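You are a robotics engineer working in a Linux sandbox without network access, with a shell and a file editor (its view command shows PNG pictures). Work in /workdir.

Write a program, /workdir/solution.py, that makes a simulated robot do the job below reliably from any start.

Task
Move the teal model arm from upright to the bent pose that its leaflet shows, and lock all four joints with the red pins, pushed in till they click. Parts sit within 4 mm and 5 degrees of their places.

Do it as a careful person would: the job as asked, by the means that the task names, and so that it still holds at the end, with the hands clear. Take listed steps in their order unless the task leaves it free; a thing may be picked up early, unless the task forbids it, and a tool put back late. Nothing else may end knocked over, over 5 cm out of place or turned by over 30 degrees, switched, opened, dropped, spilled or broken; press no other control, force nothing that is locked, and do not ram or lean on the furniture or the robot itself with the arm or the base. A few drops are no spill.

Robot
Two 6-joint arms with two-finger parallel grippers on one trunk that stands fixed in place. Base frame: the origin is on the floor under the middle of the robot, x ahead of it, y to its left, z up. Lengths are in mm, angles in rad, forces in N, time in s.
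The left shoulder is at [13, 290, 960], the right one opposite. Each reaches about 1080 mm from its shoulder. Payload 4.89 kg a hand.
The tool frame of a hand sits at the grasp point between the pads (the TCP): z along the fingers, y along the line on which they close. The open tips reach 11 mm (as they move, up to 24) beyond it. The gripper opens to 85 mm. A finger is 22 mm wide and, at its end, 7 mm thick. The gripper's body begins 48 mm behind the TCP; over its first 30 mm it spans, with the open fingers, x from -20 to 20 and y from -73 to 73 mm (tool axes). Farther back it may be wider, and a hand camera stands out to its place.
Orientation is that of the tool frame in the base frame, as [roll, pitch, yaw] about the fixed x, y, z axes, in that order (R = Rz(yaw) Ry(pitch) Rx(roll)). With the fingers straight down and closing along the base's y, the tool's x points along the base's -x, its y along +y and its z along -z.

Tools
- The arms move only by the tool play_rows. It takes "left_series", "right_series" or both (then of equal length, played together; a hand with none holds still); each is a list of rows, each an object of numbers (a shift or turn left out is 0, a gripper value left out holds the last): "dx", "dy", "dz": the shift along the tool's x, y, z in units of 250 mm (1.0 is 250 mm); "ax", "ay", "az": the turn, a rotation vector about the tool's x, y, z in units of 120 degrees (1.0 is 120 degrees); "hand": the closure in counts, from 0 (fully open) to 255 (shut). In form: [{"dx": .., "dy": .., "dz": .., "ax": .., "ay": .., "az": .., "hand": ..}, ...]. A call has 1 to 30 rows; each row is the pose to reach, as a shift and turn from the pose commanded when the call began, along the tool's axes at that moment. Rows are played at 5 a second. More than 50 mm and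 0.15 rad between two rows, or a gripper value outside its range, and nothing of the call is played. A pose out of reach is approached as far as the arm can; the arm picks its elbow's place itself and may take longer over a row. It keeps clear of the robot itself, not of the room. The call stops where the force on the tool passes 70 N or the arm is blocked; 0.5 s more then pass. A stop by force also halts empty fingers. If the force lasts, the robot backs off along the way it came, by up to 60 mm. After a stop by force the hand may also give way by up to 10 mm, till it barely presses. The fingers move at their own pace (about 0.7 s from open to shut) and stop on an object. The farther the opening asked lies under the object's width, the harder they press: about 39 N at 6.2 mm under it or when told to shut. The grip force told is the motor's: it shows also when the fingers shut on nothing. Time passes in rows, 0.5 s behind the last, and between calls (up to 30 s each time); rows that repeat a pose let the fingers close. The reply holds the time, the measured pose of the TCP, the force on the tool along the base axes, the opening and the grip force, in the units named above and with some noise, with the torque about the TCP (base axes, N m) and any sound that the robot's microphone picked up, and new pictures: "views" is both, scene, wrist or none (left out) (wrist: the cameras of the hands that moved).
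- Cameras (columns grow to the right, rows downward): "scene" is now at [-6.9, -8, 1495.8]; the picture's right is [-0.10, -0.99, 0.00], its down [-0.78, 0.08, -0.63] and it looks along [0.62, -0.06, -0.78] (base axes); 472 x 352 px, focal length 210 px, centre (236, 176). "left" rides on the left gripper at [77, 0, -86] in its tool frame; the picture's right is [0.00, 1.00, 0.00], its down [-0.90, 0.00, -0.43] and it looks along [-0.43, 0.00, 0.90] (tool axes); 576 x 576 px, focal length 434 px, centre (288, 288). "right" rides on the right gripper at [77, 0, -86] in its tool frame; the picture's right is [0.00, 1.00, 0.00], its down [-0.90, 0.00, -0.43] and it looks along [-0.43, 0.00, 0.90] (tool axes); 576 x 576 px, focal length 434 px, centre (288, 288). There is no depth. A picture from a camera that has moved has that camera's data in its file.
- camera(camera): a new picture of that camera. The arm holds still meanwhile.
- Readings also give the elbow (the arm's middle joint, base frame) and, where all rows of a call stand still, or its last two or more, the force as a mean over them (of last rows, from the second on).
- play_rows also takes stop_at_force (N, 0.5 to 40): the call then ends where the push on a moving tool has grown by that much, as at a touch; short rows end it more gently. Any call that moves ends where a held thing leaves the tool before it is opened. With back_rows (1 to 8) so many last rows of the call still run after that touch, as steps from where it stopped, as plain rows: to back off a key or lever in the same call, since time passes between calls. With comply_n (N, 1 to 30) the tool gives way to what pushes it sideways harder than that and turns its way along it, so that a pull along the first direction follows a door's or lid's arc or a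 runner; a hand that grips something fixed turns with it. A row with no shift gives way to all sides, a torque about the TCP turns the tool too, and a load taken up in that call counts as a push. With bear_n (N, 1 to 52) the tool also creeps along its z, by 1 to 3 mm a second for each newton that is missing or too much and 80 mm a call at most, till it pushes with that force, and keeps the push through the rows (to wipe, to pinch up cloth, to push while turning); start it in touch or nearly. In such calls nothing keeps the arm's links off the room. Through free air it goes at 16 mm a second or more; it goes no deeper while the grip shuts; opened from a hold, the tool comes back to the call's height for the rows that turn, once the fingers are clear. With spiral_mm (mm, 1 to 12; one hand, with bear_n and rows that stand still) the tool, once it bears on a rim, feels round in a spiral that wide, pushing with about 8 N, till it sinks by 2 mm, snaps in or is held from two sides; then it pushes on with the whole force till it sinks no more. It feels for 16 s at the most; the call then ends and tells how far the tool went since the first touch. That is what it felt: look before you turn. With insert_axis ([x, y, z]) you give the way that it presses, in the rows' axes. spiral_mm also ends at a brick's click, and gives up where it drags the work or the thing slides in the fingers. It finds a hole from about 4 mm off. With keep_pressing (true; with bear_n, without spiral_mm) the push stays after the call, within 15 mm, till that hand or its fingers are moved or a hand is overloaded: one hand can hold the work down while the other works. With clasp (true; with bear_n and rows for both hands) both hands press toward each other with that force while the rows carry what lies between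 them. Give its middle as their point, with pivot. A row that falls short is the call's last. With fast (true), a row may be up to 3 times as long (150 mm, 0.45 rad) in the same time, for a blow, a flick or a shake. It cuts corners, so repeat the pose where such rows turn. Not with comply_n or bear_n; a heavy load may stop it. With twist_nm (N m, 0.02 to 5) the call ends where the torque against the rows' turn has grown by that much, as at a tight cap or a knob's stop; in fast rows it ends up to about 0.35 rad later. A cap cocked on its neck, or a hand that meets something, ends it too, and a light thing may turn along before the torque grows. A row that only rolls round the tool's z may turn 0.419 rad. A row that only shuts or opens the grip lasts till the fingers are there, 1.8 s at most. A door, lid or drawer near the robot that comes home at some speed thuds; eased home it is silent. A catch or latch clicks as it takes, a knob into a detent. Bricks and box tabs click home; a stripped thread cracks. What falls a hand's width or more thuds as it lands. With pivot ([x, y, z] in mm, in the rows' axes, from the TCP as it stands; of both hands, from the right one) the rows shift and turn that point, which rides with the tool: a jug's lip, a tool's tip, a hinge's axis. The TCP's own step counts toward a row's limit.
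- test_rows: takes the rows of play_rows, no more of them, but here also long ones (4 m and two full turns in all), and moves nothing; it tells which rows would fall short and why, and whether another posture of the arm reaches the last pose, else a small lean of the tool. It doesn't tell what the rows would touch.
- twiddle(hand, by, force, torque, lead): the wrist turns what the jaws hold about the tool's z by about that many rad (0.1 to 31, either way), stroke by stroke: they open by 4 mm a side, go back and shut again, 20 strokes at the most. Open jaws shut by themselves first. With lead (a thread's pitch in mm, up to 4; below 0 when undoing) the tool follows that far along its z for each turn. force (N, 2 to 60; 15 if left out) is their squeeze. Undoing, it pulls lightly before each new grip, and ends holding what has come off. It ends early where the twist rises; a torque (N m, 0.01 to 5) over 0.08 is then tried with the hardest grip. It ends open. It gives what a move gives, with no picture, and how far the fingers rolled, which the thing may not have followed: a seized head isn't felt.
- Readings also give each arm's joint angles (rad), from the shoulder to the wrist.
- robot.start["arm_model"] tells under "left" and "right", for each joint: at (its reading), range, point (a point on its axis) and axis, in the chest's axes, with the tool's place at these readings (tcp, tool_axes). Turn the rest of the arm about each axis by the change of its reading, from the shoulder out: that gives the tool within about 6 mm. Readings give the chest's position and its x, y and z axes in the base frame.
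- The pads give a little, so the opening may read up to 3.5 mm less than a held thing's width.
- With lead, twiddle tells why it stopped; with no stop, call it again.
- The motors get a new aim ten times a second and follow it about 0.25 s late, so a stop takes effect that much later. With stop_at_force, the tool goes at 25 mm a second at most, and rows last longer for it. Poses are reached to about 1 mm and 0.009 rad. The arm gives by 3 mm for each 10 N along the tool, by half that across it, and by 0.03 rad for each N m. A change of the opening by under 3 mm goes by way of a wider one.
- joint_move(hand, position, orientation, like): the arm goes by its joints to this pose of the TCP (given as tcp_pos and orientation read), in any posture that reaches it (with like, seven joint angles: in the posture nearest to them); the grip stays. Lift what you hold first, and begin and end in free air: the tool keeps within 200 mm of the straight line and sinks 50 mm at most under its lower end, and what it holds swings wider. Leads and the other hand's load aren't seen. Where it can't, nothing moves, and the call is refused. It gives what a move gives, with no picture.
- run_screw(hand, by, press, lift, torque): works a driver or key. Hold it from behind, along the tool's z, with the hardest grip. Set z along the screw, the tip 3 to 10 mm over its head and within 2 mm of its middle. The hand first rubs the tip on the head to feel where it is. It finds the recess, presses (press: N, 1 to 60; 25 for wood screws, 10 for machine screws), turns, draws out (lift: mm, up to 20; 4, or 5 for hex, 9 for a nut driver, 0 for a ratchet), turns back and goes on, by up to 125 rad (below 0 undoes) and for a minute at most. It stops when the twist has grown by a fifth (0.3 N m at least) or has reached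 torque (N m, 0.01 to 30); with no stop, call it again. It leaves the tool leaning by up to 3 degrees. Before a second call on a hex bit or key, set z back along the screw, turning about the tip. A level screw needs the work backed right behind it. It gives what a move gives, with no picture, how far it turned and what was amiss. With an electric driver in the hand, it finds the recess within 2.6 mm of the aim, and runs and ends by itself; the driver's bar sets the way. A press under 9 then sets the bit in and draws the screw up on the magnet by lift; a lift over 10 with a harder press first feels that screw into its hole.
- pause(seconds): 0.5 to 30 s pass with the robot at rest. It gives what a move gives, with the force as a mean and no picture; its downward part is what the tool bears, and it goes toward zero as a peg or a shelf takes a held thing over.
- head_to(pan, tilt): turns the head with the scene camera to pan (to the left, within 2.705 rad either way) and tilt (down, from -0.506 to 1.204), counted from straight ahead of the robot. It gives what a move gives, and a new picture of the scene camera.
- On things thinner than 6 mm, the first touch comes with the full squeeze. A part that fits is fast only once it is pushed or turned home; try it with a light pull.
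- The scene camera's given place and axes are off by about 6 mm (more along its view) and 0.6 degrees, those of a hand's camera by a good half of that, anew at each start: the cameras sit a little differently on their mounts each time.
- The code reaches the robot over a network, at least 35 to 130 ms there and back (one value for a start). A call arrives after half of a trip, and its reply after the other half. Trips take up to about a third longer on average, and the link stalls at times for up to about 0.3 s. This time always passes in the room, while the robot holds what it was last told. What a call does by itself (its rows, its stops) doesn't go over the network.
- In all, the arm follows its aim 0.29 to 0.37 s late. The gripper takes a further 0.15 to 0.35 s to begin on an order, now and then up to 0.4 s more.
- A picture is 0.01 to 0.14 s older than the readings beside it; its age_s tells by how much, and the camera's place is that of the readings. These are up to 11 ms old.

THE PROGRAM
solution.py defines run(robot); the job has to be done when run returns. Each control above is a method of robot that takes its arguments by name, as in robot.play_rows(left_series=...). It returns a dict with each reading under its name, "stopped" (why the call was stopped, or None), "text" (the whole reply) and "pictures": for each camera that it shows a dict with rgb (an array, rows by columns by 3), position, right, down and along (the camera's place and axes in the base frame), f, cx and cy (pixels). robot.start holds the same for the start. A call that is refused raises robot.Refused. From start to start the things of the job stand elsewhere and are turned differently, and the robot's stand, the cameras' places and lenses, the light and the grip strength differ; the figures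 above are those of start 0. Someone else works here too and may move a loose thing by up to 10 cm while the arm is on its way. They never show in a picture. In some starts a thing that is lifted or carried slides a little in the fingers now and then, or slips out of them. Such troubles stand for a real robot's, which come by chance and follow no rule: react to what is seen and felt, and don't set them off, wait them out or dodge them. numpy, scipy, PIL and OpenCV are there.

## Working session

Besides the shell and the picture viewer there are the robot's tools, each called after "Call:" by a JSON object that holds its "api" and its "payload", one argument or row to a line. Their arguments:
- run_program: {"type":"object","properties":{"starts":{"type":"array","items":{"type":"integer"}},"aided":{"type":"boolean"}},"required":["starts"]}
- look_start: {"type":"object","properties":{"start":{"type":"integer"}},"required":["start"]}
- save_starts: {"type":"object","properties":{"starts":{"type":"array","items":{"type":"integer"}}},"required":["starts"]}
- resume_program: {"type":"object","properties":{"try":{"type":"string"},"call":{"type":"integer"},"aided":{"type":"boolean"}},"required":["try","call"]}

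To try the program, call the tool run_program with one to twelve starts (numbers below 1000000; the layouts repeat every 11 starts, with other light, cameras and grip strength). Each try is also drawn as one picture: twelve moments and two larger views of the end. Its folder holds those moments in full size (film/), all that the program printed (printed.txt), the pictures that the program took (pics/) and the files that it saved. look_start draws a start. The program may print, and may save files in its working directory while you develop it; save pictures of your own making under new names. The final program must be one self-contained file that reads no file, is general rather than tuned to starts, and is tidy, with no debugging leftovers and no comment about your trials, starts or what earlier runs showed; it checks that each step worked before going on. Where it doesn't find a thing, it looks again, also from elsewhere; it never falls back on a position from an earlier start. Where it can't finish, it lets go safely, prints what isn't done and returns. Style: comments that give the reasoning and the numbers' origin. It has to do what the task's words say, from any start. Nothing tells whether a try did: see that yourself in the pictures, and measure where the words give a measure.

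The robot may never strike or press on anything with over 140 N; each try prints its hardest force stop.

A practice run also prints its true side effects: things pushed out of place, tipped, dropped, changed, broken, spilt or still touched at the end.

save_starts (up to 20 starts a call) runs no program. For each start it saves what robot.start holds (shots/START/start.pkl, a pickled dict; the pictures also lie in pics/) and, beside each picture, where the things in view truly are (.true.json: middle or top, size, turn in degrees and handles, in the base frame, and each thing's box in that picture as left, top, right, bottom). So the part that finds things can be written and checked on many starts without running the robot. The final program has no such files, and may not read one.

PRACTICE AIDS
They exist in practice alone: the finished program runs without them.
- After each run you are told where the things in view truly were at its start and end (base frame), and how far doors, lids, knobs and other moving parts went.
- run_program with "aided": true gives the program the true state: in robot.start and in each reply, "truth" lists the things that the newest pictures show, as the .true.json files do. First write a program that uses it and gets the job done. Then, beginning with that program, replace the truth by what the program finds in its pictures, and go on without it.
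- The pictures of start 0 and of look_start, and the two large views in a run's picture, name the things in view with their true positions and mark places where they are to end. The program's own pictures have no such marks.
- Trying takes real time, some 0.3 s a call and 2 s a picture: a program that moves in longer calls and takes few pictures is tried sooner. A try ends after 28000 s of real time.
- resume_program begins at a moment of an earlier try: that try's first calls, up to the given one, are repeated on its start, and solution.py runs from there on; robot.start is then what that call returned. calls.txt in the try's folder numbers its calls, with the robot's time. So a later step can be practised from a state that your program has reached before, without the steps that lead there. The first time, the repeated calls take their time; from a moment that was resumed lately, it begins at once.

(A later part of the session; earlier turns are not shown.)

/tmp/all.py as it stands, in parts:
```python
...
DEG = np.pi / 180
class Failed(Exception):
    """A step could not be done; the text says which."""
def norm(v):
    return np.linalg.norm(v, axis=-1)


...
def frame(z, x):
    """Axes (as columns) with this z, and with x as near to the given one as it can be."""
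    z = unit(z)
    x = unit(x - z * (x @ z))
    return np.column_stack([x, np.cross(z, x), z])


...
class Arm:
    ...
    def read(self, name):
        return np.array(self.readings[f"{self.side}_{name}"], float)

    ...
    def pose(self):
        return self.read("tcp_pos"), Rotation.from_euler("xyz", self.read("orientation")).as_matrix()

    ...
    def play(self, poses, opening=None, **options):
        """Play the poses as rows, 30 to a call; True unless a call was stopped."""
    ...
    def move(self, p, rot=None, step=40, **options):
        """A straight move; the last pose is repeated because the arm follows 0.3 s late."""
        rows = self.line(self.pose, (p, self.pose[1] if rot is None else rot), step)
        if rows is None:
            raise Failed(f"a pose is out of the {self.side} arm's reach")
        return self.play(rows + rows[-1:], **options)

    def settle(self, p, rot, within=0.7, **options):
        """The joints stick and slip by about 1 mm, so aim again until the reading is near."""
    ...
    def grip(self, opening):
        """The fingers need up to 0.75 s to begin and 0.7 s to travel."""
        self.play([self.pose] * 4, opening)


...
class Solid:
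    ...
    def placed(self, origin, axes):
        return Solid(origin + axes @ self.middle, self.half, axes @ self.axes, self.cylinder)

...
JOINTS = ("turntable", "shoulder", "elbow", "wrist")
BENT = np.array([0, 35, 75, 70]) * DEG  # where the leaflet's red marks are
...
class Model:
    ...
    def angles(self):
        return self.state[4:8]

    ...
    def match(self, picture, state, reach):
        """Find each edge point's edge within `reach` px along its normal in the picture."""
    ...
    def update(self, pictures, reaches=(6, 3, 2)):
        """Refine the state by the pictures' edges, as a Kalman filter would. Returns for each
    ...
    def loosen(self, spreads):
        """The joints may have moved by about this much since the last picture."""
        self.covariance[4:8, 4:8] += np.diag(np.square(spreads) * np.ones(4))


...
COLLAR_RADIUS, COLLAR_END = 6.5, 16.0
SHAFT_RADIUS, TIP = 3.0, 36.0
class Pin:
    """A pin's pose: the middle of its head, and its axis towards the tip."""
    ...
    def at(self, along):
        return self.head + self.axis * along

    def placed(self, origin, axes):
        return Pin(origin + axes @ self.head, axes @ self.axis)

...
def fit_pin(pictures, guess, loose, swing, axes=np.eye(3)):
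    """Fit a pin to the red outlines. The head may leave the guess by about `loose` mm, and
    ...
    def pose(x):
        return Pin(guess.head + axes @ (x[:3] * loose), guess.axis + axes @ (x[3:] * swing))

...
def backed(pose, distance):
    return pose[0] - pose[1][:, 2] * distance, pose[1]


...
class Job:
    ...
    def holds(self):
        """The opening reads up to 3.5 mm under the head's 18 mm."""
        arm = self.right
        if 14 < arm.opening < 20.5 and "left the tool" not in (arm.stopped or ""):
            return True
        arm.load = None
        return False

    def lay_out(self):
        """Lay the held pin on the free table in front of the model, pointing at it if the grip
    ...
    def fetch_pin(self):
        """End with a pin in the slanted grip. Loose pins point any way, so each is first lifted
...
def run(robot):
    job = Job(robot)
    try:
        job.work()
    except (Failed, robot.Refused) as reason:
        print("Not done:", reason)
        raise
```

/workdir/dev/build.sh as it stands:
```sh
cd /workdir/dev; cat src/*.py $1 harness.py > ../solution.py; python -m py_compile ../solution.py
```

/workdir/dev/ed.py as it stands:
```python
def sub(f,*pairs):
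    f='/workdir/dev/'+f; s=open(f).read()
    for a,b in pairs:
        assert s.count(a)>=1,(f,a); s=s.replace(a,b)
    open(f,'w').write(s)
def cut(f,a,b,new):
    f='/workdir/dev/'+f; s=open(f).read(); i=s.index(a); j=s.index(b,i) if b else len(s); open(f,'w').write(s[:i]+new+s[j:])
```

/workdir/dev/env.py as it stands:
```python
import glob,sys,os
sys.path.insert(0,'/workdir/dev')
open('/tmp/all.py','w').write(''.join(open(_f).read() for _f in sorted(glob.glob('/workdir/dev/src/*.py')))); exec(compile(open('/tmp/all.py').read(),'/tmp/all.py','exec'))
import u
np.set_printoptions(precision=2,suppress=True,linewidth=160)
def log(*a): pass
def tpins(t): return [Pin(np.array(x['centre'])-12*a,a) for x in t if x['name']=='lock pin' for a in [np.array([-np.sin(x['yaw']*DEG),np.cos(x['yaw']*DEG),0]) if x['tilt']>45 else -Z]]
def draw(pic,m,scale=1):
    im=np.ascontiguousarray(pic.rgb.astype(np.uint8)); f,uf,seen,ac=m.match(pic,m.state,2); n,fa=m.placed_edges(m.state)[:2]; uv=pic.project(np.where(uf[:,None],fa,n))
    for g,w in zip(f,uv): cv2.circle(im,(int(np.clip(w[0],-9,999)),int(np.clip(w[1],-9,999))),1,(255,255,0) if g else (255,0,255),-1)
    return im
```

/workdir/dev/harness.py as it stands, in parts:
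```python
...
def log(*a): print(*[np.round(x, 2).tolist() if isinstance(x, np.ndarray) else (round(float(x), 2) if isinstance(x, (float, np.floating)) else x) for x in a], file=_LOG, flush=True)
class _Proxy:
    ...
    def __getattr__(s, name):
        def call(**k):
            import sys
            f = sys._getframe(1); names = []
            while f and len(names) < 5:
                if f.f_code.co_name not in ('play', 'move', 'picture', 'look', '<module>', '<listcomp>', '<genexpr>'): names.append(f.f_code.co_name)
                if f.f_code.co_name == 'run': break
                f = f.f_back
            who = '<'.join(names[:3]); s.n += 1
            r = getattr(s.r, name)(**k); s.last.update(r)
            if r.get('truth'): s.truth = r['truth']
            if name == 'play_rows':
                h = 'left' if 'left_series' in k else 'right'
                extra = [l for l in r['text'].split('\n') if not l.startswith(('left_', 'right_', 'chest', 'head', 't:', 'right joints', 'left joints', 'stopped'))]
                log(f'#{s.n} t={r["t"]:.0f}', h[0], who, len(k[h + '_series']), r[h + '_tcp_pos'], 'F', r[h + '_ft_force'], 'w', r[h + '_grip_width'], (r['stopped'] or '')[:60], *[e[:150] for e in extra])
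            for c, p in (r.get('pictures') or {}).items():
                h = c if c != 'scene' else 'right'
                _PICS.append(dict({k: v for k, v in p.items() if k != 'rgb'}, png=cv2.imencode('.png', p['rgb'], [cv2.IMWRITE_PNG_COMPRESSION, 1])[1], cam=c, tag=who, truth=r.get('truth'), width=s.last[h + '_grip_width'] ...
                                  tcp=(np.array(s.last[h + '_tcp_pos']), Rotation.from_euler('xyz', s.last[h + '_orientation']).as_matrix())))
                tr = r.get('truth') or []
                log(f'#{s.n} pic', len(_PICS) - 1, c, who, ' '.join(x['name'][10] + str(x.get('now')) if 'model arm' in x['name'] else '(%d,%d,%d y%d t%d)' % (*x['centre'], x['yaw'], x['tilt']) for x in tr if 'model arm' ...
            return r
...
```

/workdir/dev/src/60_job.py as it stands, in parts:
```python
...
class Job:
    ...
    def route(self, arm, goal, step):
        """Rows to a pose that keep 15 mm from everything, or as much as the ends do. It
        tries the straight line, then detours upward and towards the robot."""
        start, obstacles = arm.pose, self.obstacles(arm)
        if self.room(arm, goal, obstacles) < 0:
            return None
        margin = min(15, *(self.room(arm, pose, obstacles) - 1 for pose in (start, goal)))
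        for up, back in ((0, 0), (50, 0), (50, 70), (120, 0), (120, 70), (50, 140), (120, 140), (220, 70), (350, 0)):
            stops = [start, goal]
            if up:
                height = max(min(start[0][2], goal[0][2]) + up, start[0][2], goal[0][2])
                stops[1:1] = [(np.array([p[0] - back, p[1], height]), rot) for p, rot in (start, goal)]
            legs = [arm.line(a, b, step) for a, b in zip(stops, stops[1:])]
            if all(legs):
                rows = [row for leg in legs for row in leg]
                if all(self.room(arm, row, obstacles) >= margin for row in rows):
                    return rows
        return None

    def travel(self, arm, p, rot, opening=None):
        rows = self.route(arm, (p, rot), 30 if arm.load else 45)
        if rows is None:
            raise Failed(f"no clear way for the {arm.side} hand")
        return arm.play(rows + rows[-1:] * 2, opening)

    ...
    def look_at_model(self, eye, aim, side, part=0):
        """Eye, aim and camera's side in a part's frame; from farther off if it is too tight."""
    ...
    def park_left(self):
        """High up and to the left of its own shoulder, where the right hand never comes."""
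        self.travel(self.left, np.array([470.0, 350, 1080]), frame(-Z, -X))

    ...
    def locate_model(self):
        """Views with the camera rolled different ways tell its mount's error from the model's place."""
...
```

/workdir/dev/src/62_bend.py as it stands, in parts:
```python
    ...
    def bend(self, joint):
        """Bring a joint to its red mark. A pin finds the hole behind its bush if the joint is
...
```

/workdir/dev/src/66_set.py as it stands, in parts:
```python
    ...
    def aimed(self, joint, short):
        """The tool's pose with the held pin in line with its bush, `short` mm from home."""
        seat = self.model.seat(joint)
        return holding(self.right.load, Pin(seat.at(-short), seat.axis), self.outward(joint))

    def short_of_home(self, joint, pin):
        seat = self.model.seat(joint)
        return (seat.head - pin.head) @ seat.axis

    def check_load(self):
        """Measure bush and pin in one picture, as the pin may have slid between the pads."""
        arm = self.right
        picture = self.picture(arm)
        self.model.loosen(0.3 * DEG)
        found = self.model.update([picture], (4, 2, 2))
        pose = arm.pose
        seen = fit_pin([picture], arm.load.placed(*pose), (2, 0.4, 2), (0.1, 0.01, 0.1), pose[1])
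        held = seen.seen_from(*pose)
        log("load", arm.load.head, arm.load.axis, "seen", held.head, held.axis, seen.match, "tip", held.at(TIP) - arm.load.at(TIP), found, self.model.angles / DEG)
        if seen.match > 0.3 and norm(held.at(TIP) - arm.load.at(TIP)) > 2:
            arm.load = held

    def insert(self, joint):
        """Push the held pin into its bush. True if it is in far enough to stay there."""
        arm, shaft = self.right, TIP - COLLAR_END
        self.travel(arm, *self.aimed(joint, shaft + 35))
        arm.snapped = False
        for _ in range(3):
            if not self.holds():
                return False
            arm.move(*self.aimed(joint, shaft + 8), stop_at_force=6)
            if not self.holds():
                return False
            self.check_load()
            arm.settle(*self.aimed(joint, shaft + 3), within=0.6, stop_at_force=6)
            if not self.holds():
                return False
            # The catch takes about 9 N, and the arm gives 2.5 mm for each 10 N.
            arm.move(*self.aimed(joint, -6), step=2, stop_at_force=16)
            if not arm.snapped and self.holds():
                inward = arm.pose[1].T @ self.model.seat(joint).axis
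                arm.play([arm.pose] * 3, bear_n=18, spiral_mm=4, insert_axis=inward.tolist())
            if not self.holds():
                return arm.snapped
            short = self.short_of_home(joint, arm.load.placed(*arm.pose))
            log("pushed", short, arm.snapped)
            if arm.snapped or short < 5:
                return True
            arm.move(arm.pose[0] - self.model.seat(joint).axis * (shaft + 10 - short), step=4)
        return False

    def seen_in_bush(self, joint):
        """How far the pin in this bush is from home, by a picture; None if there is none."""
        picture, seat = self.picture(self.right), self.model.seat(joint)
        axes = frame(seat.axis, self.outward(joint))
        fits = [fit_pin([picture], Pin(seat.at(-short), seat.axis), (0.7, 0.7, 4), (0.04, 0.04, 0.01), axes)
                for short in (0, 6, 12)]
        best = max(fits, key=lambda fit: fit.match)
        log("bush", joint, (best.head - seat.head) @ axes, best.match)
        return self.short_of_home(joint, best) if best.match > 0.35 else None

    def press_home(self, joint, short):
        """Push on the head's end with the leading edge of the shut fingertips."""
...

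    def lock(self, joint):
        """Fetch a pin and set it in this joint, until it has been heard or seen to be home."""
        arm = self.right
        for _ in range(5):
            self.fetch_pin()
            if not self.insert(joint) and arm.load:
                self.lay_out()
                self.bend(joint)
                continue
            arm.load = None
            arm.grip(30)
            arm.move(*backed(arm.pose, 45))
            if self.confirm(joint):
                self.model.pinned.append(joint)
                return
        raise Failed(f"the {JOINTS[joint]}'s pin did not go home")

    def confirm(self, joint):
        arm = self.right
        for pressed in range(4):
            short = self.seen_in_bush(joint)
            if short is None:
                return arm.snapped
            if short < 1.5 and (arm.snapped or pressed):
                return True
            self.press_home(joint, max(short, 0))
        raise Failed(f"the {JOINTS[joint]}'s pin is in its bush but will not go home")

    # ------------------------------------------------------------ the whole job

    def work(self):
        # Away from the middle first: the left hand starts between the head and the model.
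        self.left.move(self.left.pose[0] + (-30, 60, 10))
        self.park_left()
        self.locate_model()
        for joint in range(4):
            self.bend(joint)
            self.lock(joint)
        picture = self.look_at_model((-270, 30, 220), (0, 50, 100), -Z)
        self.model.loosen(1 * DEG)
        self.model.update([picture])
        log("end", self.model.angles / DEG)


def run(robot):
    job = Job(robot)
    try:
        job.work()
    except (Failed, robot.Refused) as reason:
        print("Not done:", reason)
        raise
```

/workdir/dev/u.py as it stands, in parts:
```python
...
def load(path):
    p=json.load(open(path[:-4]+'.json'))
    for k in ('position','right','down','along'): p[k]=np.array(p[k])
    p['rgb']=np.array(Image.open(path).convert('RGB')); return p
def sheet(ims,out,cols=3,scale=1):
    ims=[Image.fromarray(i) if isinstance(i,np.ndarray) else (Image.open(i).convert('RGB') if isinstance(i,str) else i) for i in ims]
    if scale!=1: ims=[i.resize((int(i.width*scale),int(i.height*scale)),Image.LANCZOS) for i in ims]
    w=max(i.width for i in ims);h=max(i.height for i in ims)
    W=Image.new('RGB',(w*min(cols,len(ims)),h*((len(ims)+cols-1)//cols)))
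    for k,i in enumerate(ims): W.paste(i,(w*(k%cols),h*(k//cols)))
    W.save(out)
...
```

View /workdir/runs/013_start0/film.png

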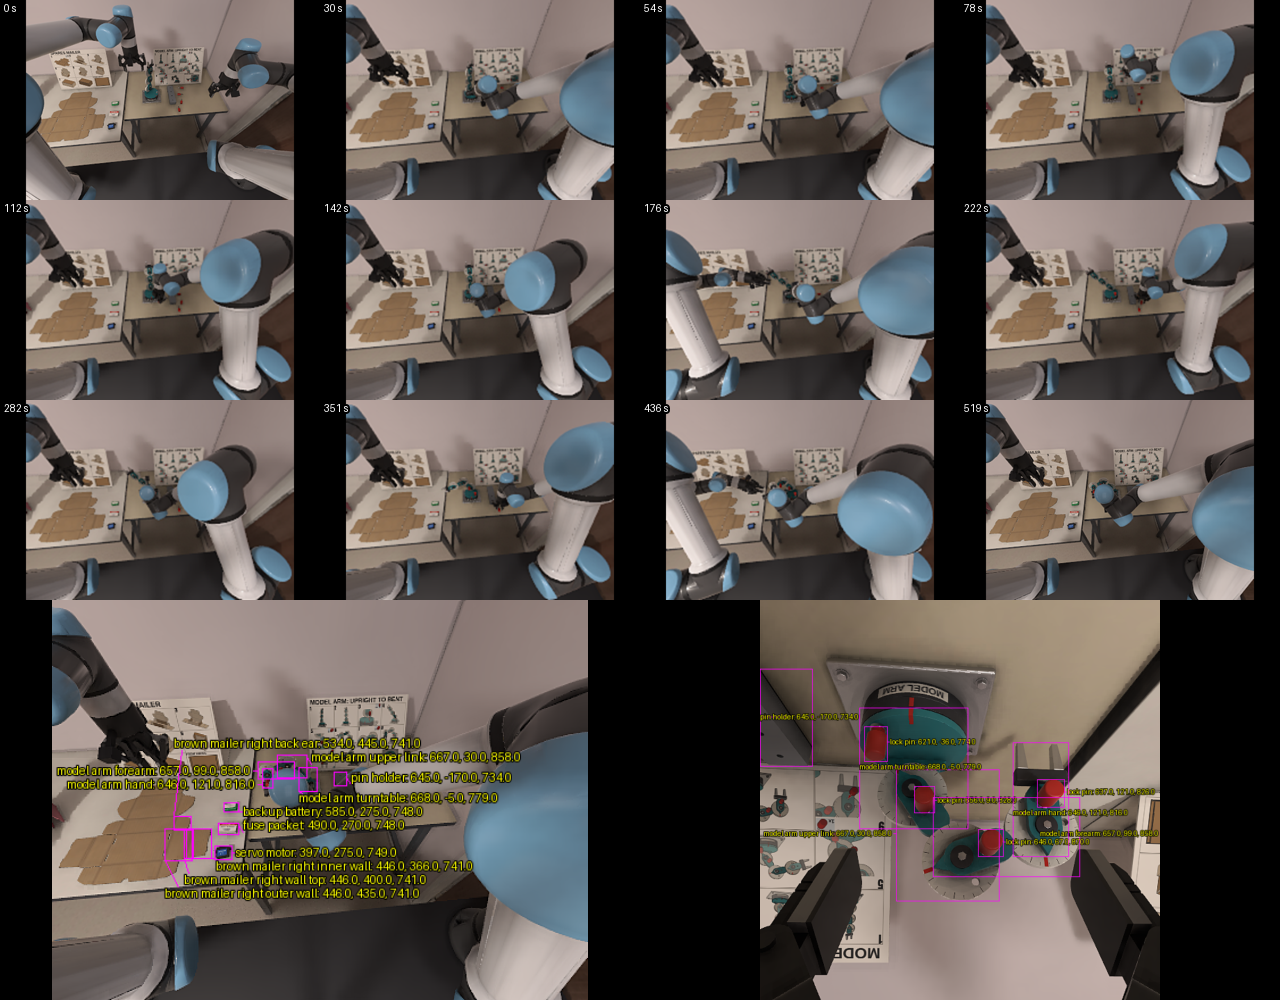

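```bash
cd /workdir/runs/013_start0; cat printed.txt | head; grep -v '^#' log.txt | cut -c1-260; grep -n -i 'snap\|click\|thud\|force ch\|stop' log.txt | cut -c1-200
```

```text
sighted [634.13, 10.55, 724.59]
rough [657.55, 4.65, 715.88, 0.0, 1.02]
located [654.72, -4.76, 719.87] [0.09, 45.22, -0.07, 0.16, 1.12] [-2.53, -0.01, 2.11] [-0.53, -0.06, -0.29] [31, 262, 211, 188, 54] [0.46, 0.18, 0.47, 0.22, 0.31, 0.65]
measure 0 [45.37, -0.03, -0.21, 1.1] [10, 52, 65, 59, 0] [654.68, -4.81, 719.93]
measure 0 [3.4, -0.17, -0.12, 1.09] [10, 75, 62, 52, 0] [654.68, -4.81, 719.96]
measure 0 [-0.14, -0.16, -0.11, 1.07] [10, 74, 61, 52, 0] [654.69, -4.8, 719.99]
measure 0 [-0.28, -0.17, -0.18, 1.07] [10, 74, 63, 53, 0] [654.68, -4.79, 720.06]
pins ([648.2, -235.4, 729.1], [-0.12, -0.99, 0.0], 0.77) ([561.9, -238.1, 729.1], [0.96, -0.27, 0.0], 0.95) ([492.1, -206.7, 729.0], [1.0, -0.02, 0.0], 0.83)
pins ([647.8, -235.3, 729.1], [-0.13, -0.99, 0.0], 0.78) ([719.7, -278.3, 729.1], [0.2, 0.98, -0.0], 0.75)
pins ([720.4, -278.4, 729.1], [0.2, 0.98, -0.0], 0.88) ([648.5, -234.4, 735.9], [-0.13, -0.99, -0.02], 0.71) ([561.8, -238.1, 729.0], [0.96, -0.27, 0.0], 0.87)
pick [648.49, -234.4, 735.88] [648.18, -235.29, 729.06] [-0.12, -0.99, 0.0] 0.84 open 30 tool z [0.0, 0.02, -1.0]
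pins ([648.3, -235.5, 729.1], [-0.13, -0.99, 0.0], 0.82) ([561.9, -238.2, 729.1], [0.96, -0.26, 0.0], 0.93) ([492.1, -206.7, 729.0], [1.0, -0.01, 0.0], 0.81)
pins ([647.9, -235.6, 729.0], [-0.12, -0.99, 0.0], 0.81) ([719.8, -278.3, 729.1], [0.2, 0.98, 0.0], 0.78) ([495.0, -207.1, 729.0], [1.0, -0.04, 0.0], 0.58)
pins ([720.3, -278.0, 729.1], [0.18, 0.98, 0.0], 0.73)
pick [720.26, -278.05, 729.13] [720.33, -278.14, 729.06] [0.21, 0.98, 0.0] 0.81 open 30 tool z [0.0, 0.0, -1.0]
pick [509.69, -14.81, 729.06] [508.9, -20.31, 729.03] [1.0, 0.0, -0.0] 0.97 open 32 tool z [0.77, 0.0, -0.64]
load [-4.73, -0.0, 19.45] [0.65, -0.0, 0.76] seen [-4.43, 0.28, 18.63] [0.64, -0.0, 0.77] 0.32 tip [0.15, 0.2, -0.69] [10, 51, 19, 0, 0] [-0.26, -0.17, -0.19, 1.06]
pushed -0.37 True
bush 0 [-0.08, 0.59, 0.27] 0.82
measure 1 [-0.19, -0.19, -0.06, -1.64] [10, 55, 64, 55, 16] [654.6, -4.83, 720.11]
measure 1 [0.2, 31.35, -0.22, 0.57] [10, 49, 59, 55, 43] [654.54, -4.84, 720.13]
measure 1 [0.21, 34.99, 0.13, 2.95] [10, 47, 57, 55, 18] [654.5, -4.84, 720.15]
measure 1 [0.3, 34.93, 0.18, 2.77] [5, 49, 60, 57, 20] [654.53, -4.83, 720.1]
pins ([648.3, -235.2, 729.1], [-0.14, -0.99, 0.0], 0.77) ([561.9, -238.0, 729.1], [0.96, -0.27, 0.0], 0.93) ([492.1, -206.5, 729.1], [1.0, -0.01, 0.0], 0.82)
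pins ([647.9, -235.2, 729.1], [-0.12, -0.99, 0.0], 0.81)
pins ([648.8, -235.2, 729.1], [-0.13, -0.99, 0.0], 0.99) ([562.2, -237.9, 729.1], [0.96, -0.27, 0.0], 0.78)
pick [562.22, -237.93, 729.14] [562.01, -238.12, 729.0] [0.97, -0.26, 0.0] 0.79 open 30 tool z [0.0, -0.0, -1.0]
pick [509.51, -14.58, 729.1] [510.83, -19.17, 729.09] [1.0, -0.0, -0.0] 0.97 open 32 tool z [0.77, -0.0, -0.64]
load [-5.41, 0.0, 19.13] [0.64, -0.0, 0.77] seen [-5.05, 0.26, 17.66] [0.68, 0.0, 0.74] 0.43 tip [1.63, 0.27, -2.59] [0, 32, 36, 31, 0] [-0.35, 35.14, 0.1, 2.85]
pushed 5.84 False
load [-5.05, 0.26, 17.66] [0.68, 0.0, 0.74] seen [-5.53, 0.04, 18.05] [0.67, -0.0, 0.74] 0.3 tip [-0.53, -0.31, 0.44] [0, 29, 37, 27, 0] [-0.65, 35.2, 0.16, 2.83]
pushed 5.81 False
load [-5.05, 0.26, 17.66] [0.68, 0.0, 0.74] seen [-4.45, 0.38, 16.47] [0.69, 0.0, 0.73] 0.51 tip [0.96, 0.18, -1.52] [0, 29, 42, 26, 0] [-0.74, 35.23, 0.16, 2.84]
pushed -0.46 True
bush 1 [0.02, 0.22, 0.34] 0.87
measure 2 [-0.26, 35.02, 0.09, 0.83] [0, 55, 32, 56, 50] [654.72, -4.78, 720.0]
measure 2 [-0.34, 35.17, 71.53, 0.09] [0, 52, 28, 71, 57] [654.77, -4.78, 719.96]
measure 2 [-0.3, 35.1, 75.0, -0.11] [0, 52, 28, 69, 58] [654.82, -4.77, 719.92]
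measure 2 [-0.29, 35.19, 75.11, -0.02] [0, 57, 31, 68, 60] [654.85, -4.77, 719.89]
pins ([648.1, -235.5, 728.9], [-0.13, -0.99, 0.0], 0.81) ([491.7, -206.9, 728.9], [1.0, -0.01, -0.0], 0.81)
pins ([648.2, -235.4, 728.9], [-0.12, -0.99, 0.0], 0.79)
pins ([492.3, -207.2, 728.9], [1.0, -0.03, 0.0], 0.73)
pick [492.34, -207.18, 728.93] [492.17, -206.86, 728.8] [1.0, -0.02, 0.0] 0.8 open 30 tool z [0.0, -0.0, -1.0]
pick [509.85, -14.74, 728.89] [510.95, -17.28, 728.85] [1.0, 0.01, -0.0] 0.98 open 32 tool z [0.77, -0.0, -0.64]
load [-4.31, 0.0, 19.7] [0.64, 0.0, 0.77] seen [-4.42, -0.28, 19.28] [0.62, 0.0, 0.78] 0.52 tip [-0.79, -0.18, 0.13] [5, 40, 25, 39, 39] [-0.34, 35.12, 75.18, 0.12]
pushed -1.79 True
bush 2 [-0.53, -0.25, 0.96] 0.9
measure 3 [-0.44, 35.27, 75.14, 0.3] [5, 39, 50, 41, 61] [654.87, -4.78, 719.87]
measure 3 [-1.33, 35.21, 75.28, 66.82] [6, 28, 53, 37, 52] [654.89, -4.78, 719.85]
measure 3 [-1.36, 35.17, 75.31, 69.77] [6, 27, 51, 39, 52] [654.92, -4.79, 719.82]
measure 3 [-0.32, 35.15, 75.29, 69.62] [6, 26, 49, 34, 52] [654.94, -4.8, 719.81]
pins ([647.9, -235.5, 728.8], [-0.14, -0.99, 0.0], 0.79)
pins ([647.9, -235.7, 728.8], [-0.11, -0.99, 0.0], 0.77)
pins ([648.5, -234.9, 728.9], [-0.13, -0.99, 0.0], 0.69)
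pick [648.48, -234.91, 728.92] [648.21, -234.86, 728.85] [-0.12, -0.99, 0.0] 0.83 open 30 tool z [-0.0, -0.0, -1.0]
pick [509.93, -14.73, 728.81] [511.67, -17.94, 728.8] [1.0, 0.01, -0.0] 0.99 open 32 tool z [0.77, -0.0, -0.64]
load [-5.25, -0.0, 18.88] [0.64, -0.0, 0.77] seen [-5.8, 0.0, 19.71] [0.66, -0.0, 0.75] 0.32 tip [0.13, -0.08, 0.26] [0, 11, 1, 8, 55] [-0.38, 35.15, 75.4, 69.78]
pushed -2.98 True
bush 3 [-0.08, 0.02, 0.29] 0.87
end [-0.28, 35.2, 75.23, 69.11]
cpu 47.74
25:#20 t=43 l swing<bend<work 2 [667.0, 38.8, 913.7] F [-4.5, 1.2, 1.1] w 7.8  heard: click
68:#53 t=119 r lay_out<fetch_pin<lock 8 [509.2, -14.8, 745.4] F [-0.2, 0.7, 0.2] w 17.7 stopped in row 7 (right hand): the force on the tool changed
84:#67 t=148 r insert<lock<work 16 [604.5, -36.0, 797.4] F [-0.3, -2.5, 13.2] w 18.0  heard: snap
101:#80 t=169 l swing<bend<work 3 [666.7, 92.1, 868.7] F [-0.5, -1.4, 0.2] w 8.1  heard: click
136:#109 t=236 r lay_out<fetch_pin<lock 9 [509.6, -14.0, 745.8] F [-0.1, 0.0, 0.8] w 17.7 stopped in row 9 (right hand): the force on the tool changed
153:#124 t=260 r insert<lock<work 16 [614.2, 9.7, 843.2] F [-0.7, 0.8, -0.1] w 18.1 stopped in row 6 (right hand): the force on the tool changed
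154:#125 t=267 r insert<lock<work 3 [628.3, 8.9, 846.5] F [-0.9, 0.9, -0.8] w 18.1 stopped in row 3 (right hand): it sank and bears again, or i the right tool went since the first touch: [14.3, -0.4, 
161:#130 t=274 r insert<lock<work 16 [614.6, 9.5, 843.7] F [-0.9, -0.8, 0.9] w 18.1 stopped in row 6 (right hand): the force on the tool changed
162:#131 t=280 r insert<lock<work 3 [628.7, 9.6, 846.8] F [-1.9, -1.4, 0.1] w 18.1 stopped in row 3 (right hand): it sank and bears again, or i the right tool went since the first touch: [13.7, 0.0, 3
170:#137 t=287 r insert<lock<work 16 [614.6, 9.3, 843.2] F [-1.0, -0.8, 0.2] w 18.1 stopped in row 7 (right hand): the force on the tool changed
171:#138 t=294 r insert<lock<work 3 [635.3, 8.7, 845.5] F [-2.0, 0.6, -1.0] w 18.1 stopped in row 3 (right hand): it sank and bears again, or i the right tool went since the first touch: [20.8, -0.6, 
187:#150 t=322 l swing<bend<work 3 [658.0, 147.6, 894.1] F [-1.5, 0.9, 1.6] w 8.1  heard: click
218:#175 t=367 r lay_out<fetch_pin<lock 9 [511.0, -14.9, 745.9] F [-0.1, -0.5, 1.6] w 17.6 stopped in row 8 (right hand): the force on the tool changed
244:#199 t=403 r insert<lock<work 16 [623.6, 67.5, 885.6] F [-11.1, -2.3, 0.7] w 18.0  heard: snap
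261:#212 t=429 l swing<bend<work 2 [647.5, 158.6, 803.8] F [-5.8, 1.2, -1.0] w 14.1  heard: click
291:#236 t=476 r lay_out<fetch_pin<lock 9 [510.6, -15.1, 745.7] F [0.3, 0.3, 0.6] w 17.6 stopped in row 8 (right hand): the force on the tool changed
314:#257 t=508 r insert<lock<work 16 [616.5, 121.6, 841.5] F [-8.2, -0.9, 0.1] w 18.0  heard: snap
```

```bash
cd /workdir/dev; cat > t8.py <<'EOF'
from env import *
P=u.run(sys.argv[1]); ims=[]
for i,p in enumerate(P):
    if p['tag'].startswith('check_load'):
        print(i,p['width'])
        ims.append((np.clip((p['rgb'][110:400,160:420]/255.)**0.6,0,1)*255).astype(np.uint8))
u.sheet(ims[:6],'/workdir/pics/a.png',3,1.6)
EOF
python t8.py 013; sed -n 140,176p /workdir/runs/013_start0/log.txt | cut -c1-330
```

```text
18 18.0
29 18.1
30 18.1
31 18.1
42 18.0
53 18.0
#113 pic 28 right pick<fetch_pin<lock (504,-207,729 y-91 t90) (621,-36,774 y53 t0) (522,-19,729 y-90 t90) t0.1 u35.1 f0.1 h0.0
pick [509.51, -14.58, 729.1] [510.83, -19.17, 729.09] [1.0, -0.0, -0.0] 0.97 open 32 tool z [0.77, -0.0, -0.64]
#114 t=243 r pick<fetch_pin<lock 2 [468.4, -20.0, 770.8] F [-0.2, -1.0, 0.5] w 32.0 
#115 t=244 r pick<fetch_pin<lock 2 [484.1, -19.0, 758.3] F [-0.2, -0.8, 0.3] w 32.0 
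#116 t=246 r pick<fetch_pin<lock 6 [497.6, -18.7, 746.4] F [-0.1, -0.2, 0.1] w 32.0 
#117 t=247 r settle<pick<fetch_pin 2 [499.5, -18.9, 745.7] F [-0.9, 0.0, -0.1] w 32.0 
#118 t=249 r grip<pick<fetch_pin 4 [499.6, -18.9, 745.5] F [0.6, 0.7, 0.6] w 18.1 
#119 t=252 r pick<fetch_pin<lock 6 [499.7, -18.8, 801.0] F [0.1, -0.1, -0.8] w 18.1 
#120 t=254 r travel<insert<lock 6 [577.3, 8.0, 844.5] F [-0.3, -0.3, -0.7] w 18.1 
#121 t=256 r insert<lock<work 2 [603.5, 9.7, 843.9] F [-0.3, 0.3, 0.3] w 18.1 
#122 pic 29 right check_load<insert<lock (504,-207,729 y-91 t90) (621,-36,774 y53 t0) (626,10,828 y-89 t90) u35.1 t0.1 f0.1 h0.0
load [-5.41, 0.0, 19.13] [0.64, -0.0, 0.77] seen [-5.05, 0.26, 17.66] [0.68, 0.0, 0.74] 0.43 tip [1.63, 0.27, -2.59] [0, 32, 36, 31, 0] [-0.35, 35.14, 0.1, 2.85]
#123 t=258 r settle<insert<lock 2 [611.1, 9.7, 842.9] F [0.3, -0.4, -0.1] w 18.1 
#124 t=260 r insert<lock<work 16 [614.2, 9.7, 843.2] F [-0.7, 0.8, -0.1] w 18.1 stopped in row 6 (right hand): the force on the tool changed
#125 t=267 r insert<lock<work 3 [628.3, 8.9, 846.5] F [-0.9, 0.9, -0.8] w 18.1 stopped in row 3 (right hand): it sank and bears again, or i the right tool went since the first touch: [14.3, -0.4, 3.3]
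pushed 5.84 False
#126 t=269 r insert<lock<work 8 [604.7, 9.1, 846.5] F [0.1, -0.3, 0.3] w 18.1 
#127 t=270 r insert<lock<work 2 [605.6, 9.9, 843.6] F [-0.6, 0.6, 0.0] w 18.1 
#128 pic 30 right check_load<insert<lock (504,-207,729 y-91 t90) (621,-36,774 y52 t0) (627,10,827 y-93 t87) u35.1 t-0.2 f0.1 h0.1
load [-5.05, 0.26, 17.66] [0.68, 0.0, 0.74] seen [-5.53, 0.04, 18.05] [0.67, -0.0, 0.74] 0.3 tip [-0.53, -0.31, 0.44] [0, 29, 37, 27, 0] [-0.65, 35.2, 0.16, 2.83]
#129 t=272 r settle<insert<lock 2 [610.9, 9.7, 843.4] F [0.5, -0.4, -0.2] w 18.1 
#130 t=274 r insert<lock<work 16 [614.6, 9.5, 843.7] F [-0.9, -0.8, 0.9] w 18.1 stopped in row 6 (right hand): the force on the tool changed
#131 t=280 r insert<lock<work 3 [628.7, 9.6, 846.8] F [-1.9, -1.4, 0.1] w 18.1 stopped in row 3 (right hand): it sank and bears again, or i the right tool went since the first touch: [13.7, 0.0, 3.2]
pushed 5.81 False
#132 t=282 r insert<lock<work 8 [604.9, 10.3, 846.7] F [-0.1, -0.3, 0.6] w 18.1 
#133 t=283 r insert<lock<work 2 [606.0, 10.3, 842.6] F [1.6, -0.1, -0.5] w 18.1 
#134 pic 31 right check_load<insert<lock (504,-207,729 y-91 t90) (621,-36,774 y52 t0) (628,10,826 y-93 t88) u35.1 t-0.2 f0.1 h0.1
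load [-5.05, 0.26, 17.66] [0.68, 0.0, 0.74] seen [-4.45, 0.38, 16.47] [0.69, 0.0, 0.73] 0.51 tip [0.96, 0.18, -1.52] [0, 29, 42, 26, 0] [-0.74, 35.23, 0.16, 2.84]
#135 t=284 r settle<insert<lock 2 [611.3, 9.6, 844.1] F [0.1, 0.0, -0.6] w 18.1 
#136 t=286 r settle<insert<lock 2 [611.3, 9.7, 842.9] F [-0.3, -0.4, -1.0] w 18.1 
#137 t=287 r insert<lock<work 16 [614.6, 9.3, 843.2] F [-1.0, -0.8, 0.2] w 18.1 stopped in row 7 (right hand): the force on the tool changed
#138 t=294 r insert<lock<work 3 [635.3, 8.7, 845.5] F [-2.0, 0.6, -1.0] w 18.1 stopped in row 3 (right hand): it sank and bears again, or i the right tool went since the first touch: [20.8, -0.6, 2.7] heard: snap
pushed -0.46 True
#139 t=296 r grip<lock<work 4 [635.3, 8.7, 845.5] F [0.1, -0.4, 0.7] w 30.5 
#140 t=297 r lock<work<run 3 [603.8, 9.6, 877.7] F [0.2, 0.4, -0.3] w 30.5 
#141 pic 32 right seen_in_bush<confirm<lock (504,-207,729 y-91 t90) (621,-36,774 y52 t0) (656,9,828 y-90 t90) u35.1 f0.1 t-0.2 h0.1
bush 1 [0.02, 0.22, 0.34] 0.87
```

View /workdir/pics/a.png

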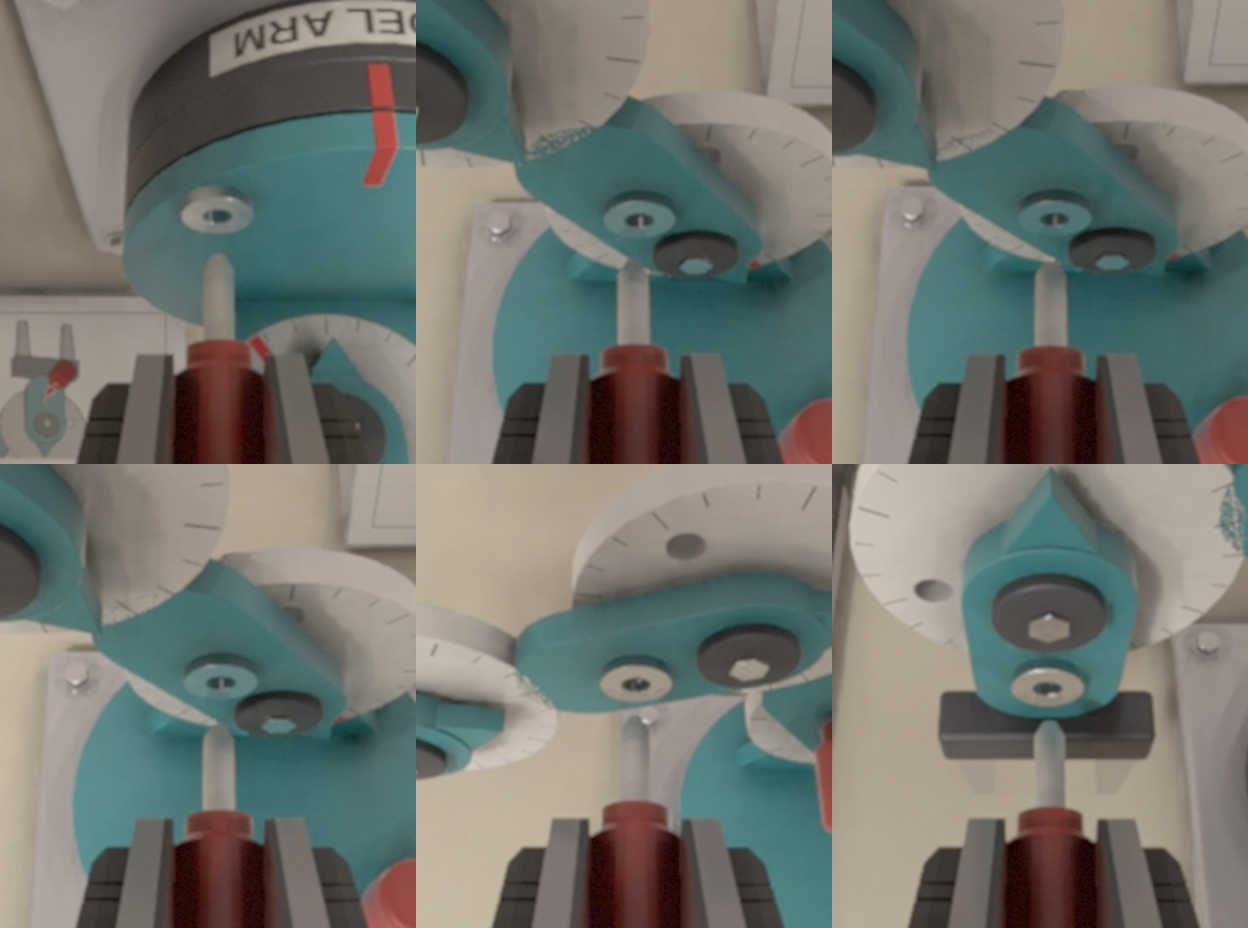

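```bash
cd /workdir/dev; python - <<'EOF'
from ed import *
cut('src/66_set.py','    def check_load(self):','    def seen_in_bush','''    def check_load(self):
        """Measure bush and pin in one picture, as the pin may have slid between the pads. Seen
        side on, only a slide along the pin shows well; the rest is left to touch."""
        arm = self.right
        picture = self.picture(arm)
        self.model.loosen(0.3 * DEG)
        found = self.model.update([picture], (4, 2, 2))
        pin = arm.load.placed(*arm.pose)
        axes = frame(pin.axis, arm.pose[1][:, 1])
        fits = [fit_pin([picture], Pin(pin.at(slide), pin.axis), (0.3, 0.5, 3), (0.01, 0.01, 0.01), axes)
                for slide in (0, -4, 4, -8, 8)]
        best = max(fits, key=lambda fit: fit.match - 0.005 * norm(fit.head - pin.head))
        slide = (best.head - pin.head) @ pin.axis
        log("load", arm.load.head, arm.load.axis, "slide", slide, best.match, found, self.model.angles / DEG)
        if best.match > 0.15 and abs(slide) > 1.5:
            arm.load = Pin(arm.load.at(slide), arm.load.axis)

    def insert(self, joint):
        """Push the held pin into its bush. True if it is in far enough to stay there: the bush
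        holds it from 8 mm deep. Otherwise the hand draws back, with the pin if it still has it."""
        arm, shaft, inward = self.right, TIP - COLLAR_END, self.model.seat(joint).axis
        arm.snapped = False
        self.travel(arm, *self.aimed(joint, shaft + 35))
        if self.holds():
            arm.move(*self.aimed(joint, shaft + 10), stop_at_force=6)
        if self.holds():
            self.check_load()
            arm.settle(*self.aimed(joint, shaft + 3), within=0.6, stop_at_force=6)
        if self.holds():
            # The catch takes about 9 N, and the arm gives 2.5 mm for each 10 N.
            arm.move(*self.aimed(joint, -6), step=2, stop_at_force=16)
        if self.holds() and not arm.snapped:
            arm.play([arm.pose] * 3, bear_n=18, spiral_mm=5, insert_axis=(inward @ arm.pose[1]).tolist())
        if self.holds() and not arm.snapped:
            self.check_load()
            short = self.short_of_home(joint, arm.load.placed(*arm.pose))
            log("pushed", short)
            if short < shaft - 10:
                return True
        if not arm.snapped:
            arm.move(arm.pose[0] - inward * 35, step=5)
        return arm.snapped

''')
cut('src/66_set.py','    def lock(self, joint):',None,'''    def confirm(self, joint):
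        """True once the pin is seen to be home, having clicked or been pressed; False if the
        bush is empty."""
        arm = self.right
        for pressed in range(4):
            short = self.seen_in_bush(joint, self.picture(arm))
            if short is None:
                return arm.snapped
            if short < 1.5 and (arm.snapped or pressed):
                return True
            self.press_home(joint, max(short, 0))
        raise Failed(f"the {JOINTS[joint]}'s pin is in its bush but will not go home")

    def lock(self, joint):
        """Fetch a pin and set it in this joint. One that misses is laid down and gripped anew."""
        arm = self.right
        for _ in range(6):
            self.fetch_pin()
            if self.insert(joint):
                arm.load = None
                arm.grip(30)
                arm.move(*backed(arm.pose, 45))
                if self.confirm(joint):
                    self.model.pinned.append(joint)
                    return
            elif self.holds():
                self.lay_out()
            self.bend(joint)
        raise Failed(f"the {JOINTS[joint]}'s pin did not go home")

    # ------------------------------------------------------------ the whole job

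    def inspect(self):
        """A last look from well back, which also takes the hand clear."""
        picture = self.look_at_model((-230, 40, 290), (0, 50, 100), -Z)
        self.model.loosen(1 * DEG)
        self.model.update([picture])
        log("end", self.model.angles / DEG)
        for joint, name in enumerate(JOINTS):
            short = self.seen_in_bush(joint, picture)
            # The task allows 4 mm and 5 degrees.
            if short is None or short > 4 or abs(self.model.angles[joint] - BENT[joint]) > 5 * DEG:
                print(f"The {name} was locked, but the last picture does not confirm it.")

    def work(self):
        # Away from the middle first: the left hand starts between the head and the model.
        self.left.move(self.left.pose[0] + (-30, 60, 10))
        self.park_left()
        self.locate_model()
        for joint in range(4):
            self.bend(joint)
            self.lock(joint)
        self.inspect()

    def give_up(self):
        """Lay down what is held, open both hands and draw them back."""
        def withdraw(arm):
            arm.grip(max(arm.opening, 32))
            arm.move(*backed(arm.pose, 70), stop_at_force=15)

        for step in (lambda: self.right.load and self.lay_out(), lambda: withdraw(self.right), lambda: withdraw(self.left)):
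            try:
                step()
            except (Failed, self.robot.Refused) as reason:
                print("While letting go:", reason)


def run(robot):
    job = Job(robot)
    try:
        job.work()
        print("Done: the model arm is bent and its four pins are home.")
    except (Failed, robot.Refused) as reason:
        print(f"Stopped: {reason}. Not locked: {', '.join(JOINTS[len(job.model.pinned):]) or 'none'}.")
        job.give_up()
''')
sub('src/66_set.py',("""    def seen_in_bush(self, joint):
        \"\"\"How far the pin in this bush is from home, by a picture; None if there is none.\"\"\"
        picture, seat = self.picture(self.right), self.model.seat(joint)
""","""    def seen_in_bush(self, joint, picture):
        \"\"\"How far the pin in this bush is from home; None if the picture shows none.\"\"\"
        seat = self.model.seat(joint)
"""))
sub('src/60_job.py',("""        for up, back in ((0, 0), (50, 0), (50, 70), (120, 0), (120, 70), (50, 140), (120, 140), (220, 70), (350, 0)):
""","""        detours = [(0, 0), (50, 0), (50, 70), (120, 0), (120, 70), (50, 140), (120, 140), (220, 70), (220, 0), (350, 0)]
        if arm.load:  # a carried pin should stay over the table
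            detours.sort(key=lambda detour: detour[1])
        for up, back in detours:
"""))
sub('harness.py',("""                log(f'#{s.n} pic'""","""                tp = _PICS[-1]['tcp']; inhand = [(np.array(x['centre']) - tp[0]) @ tp[1] for x in tr if x['name'] == 'lock pin' and norm(np.array(x['centre']) - tp[0]) < 45 and who.startswith('check')]
                if inhand: log('inhand head', inhand[0] - 12 * np.array([.643, 0, .766]))
                log(f'#{s.n} pic'"""))
EOF
sh build.sh
cat > rep.py <<'EOF'
import sys,glob,re
for d in sorted(glob.glob('/workdir/runs/'+sys.argv[1]+'*')):
    print('==',d[14:],open(d+'/printed.txt').read().strip()[-300:])
    for l in open(d+'/log.txt'):
        l=l.rstrip()
        if l.startswith('#'):
            if ' pic ' in l: continue
            if re.search('heard|stopped',l) and not('lay_out' in l and 'force on the tool' in l) and not ('swing' in l and 'stopped' not in l):
                m=re.match(r'(#\d+) t=\d+ (\w) (\w+)\S* \d+ (\[.*?\]) F \[.*?\] w (\S+) (.*)',l); 
                print(' ',m[1],m[2],m[3],m[5],re.sub(r'stopped in row \d+ \(\w+ hand\): ','',m[6])[:130].replace('the force on the tool changed','force'))
        elif l.startswith(('roll','pushed','Trace','  File','cpu','located')) or 'Error' in l: print(' ',l[:130])
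        elif l.startswith('load') and abs(float(re.search(r'slide (\S+)',l)[1]))>1.2: print(' ',l[:90])
EOF
```

```text
(no output)
```

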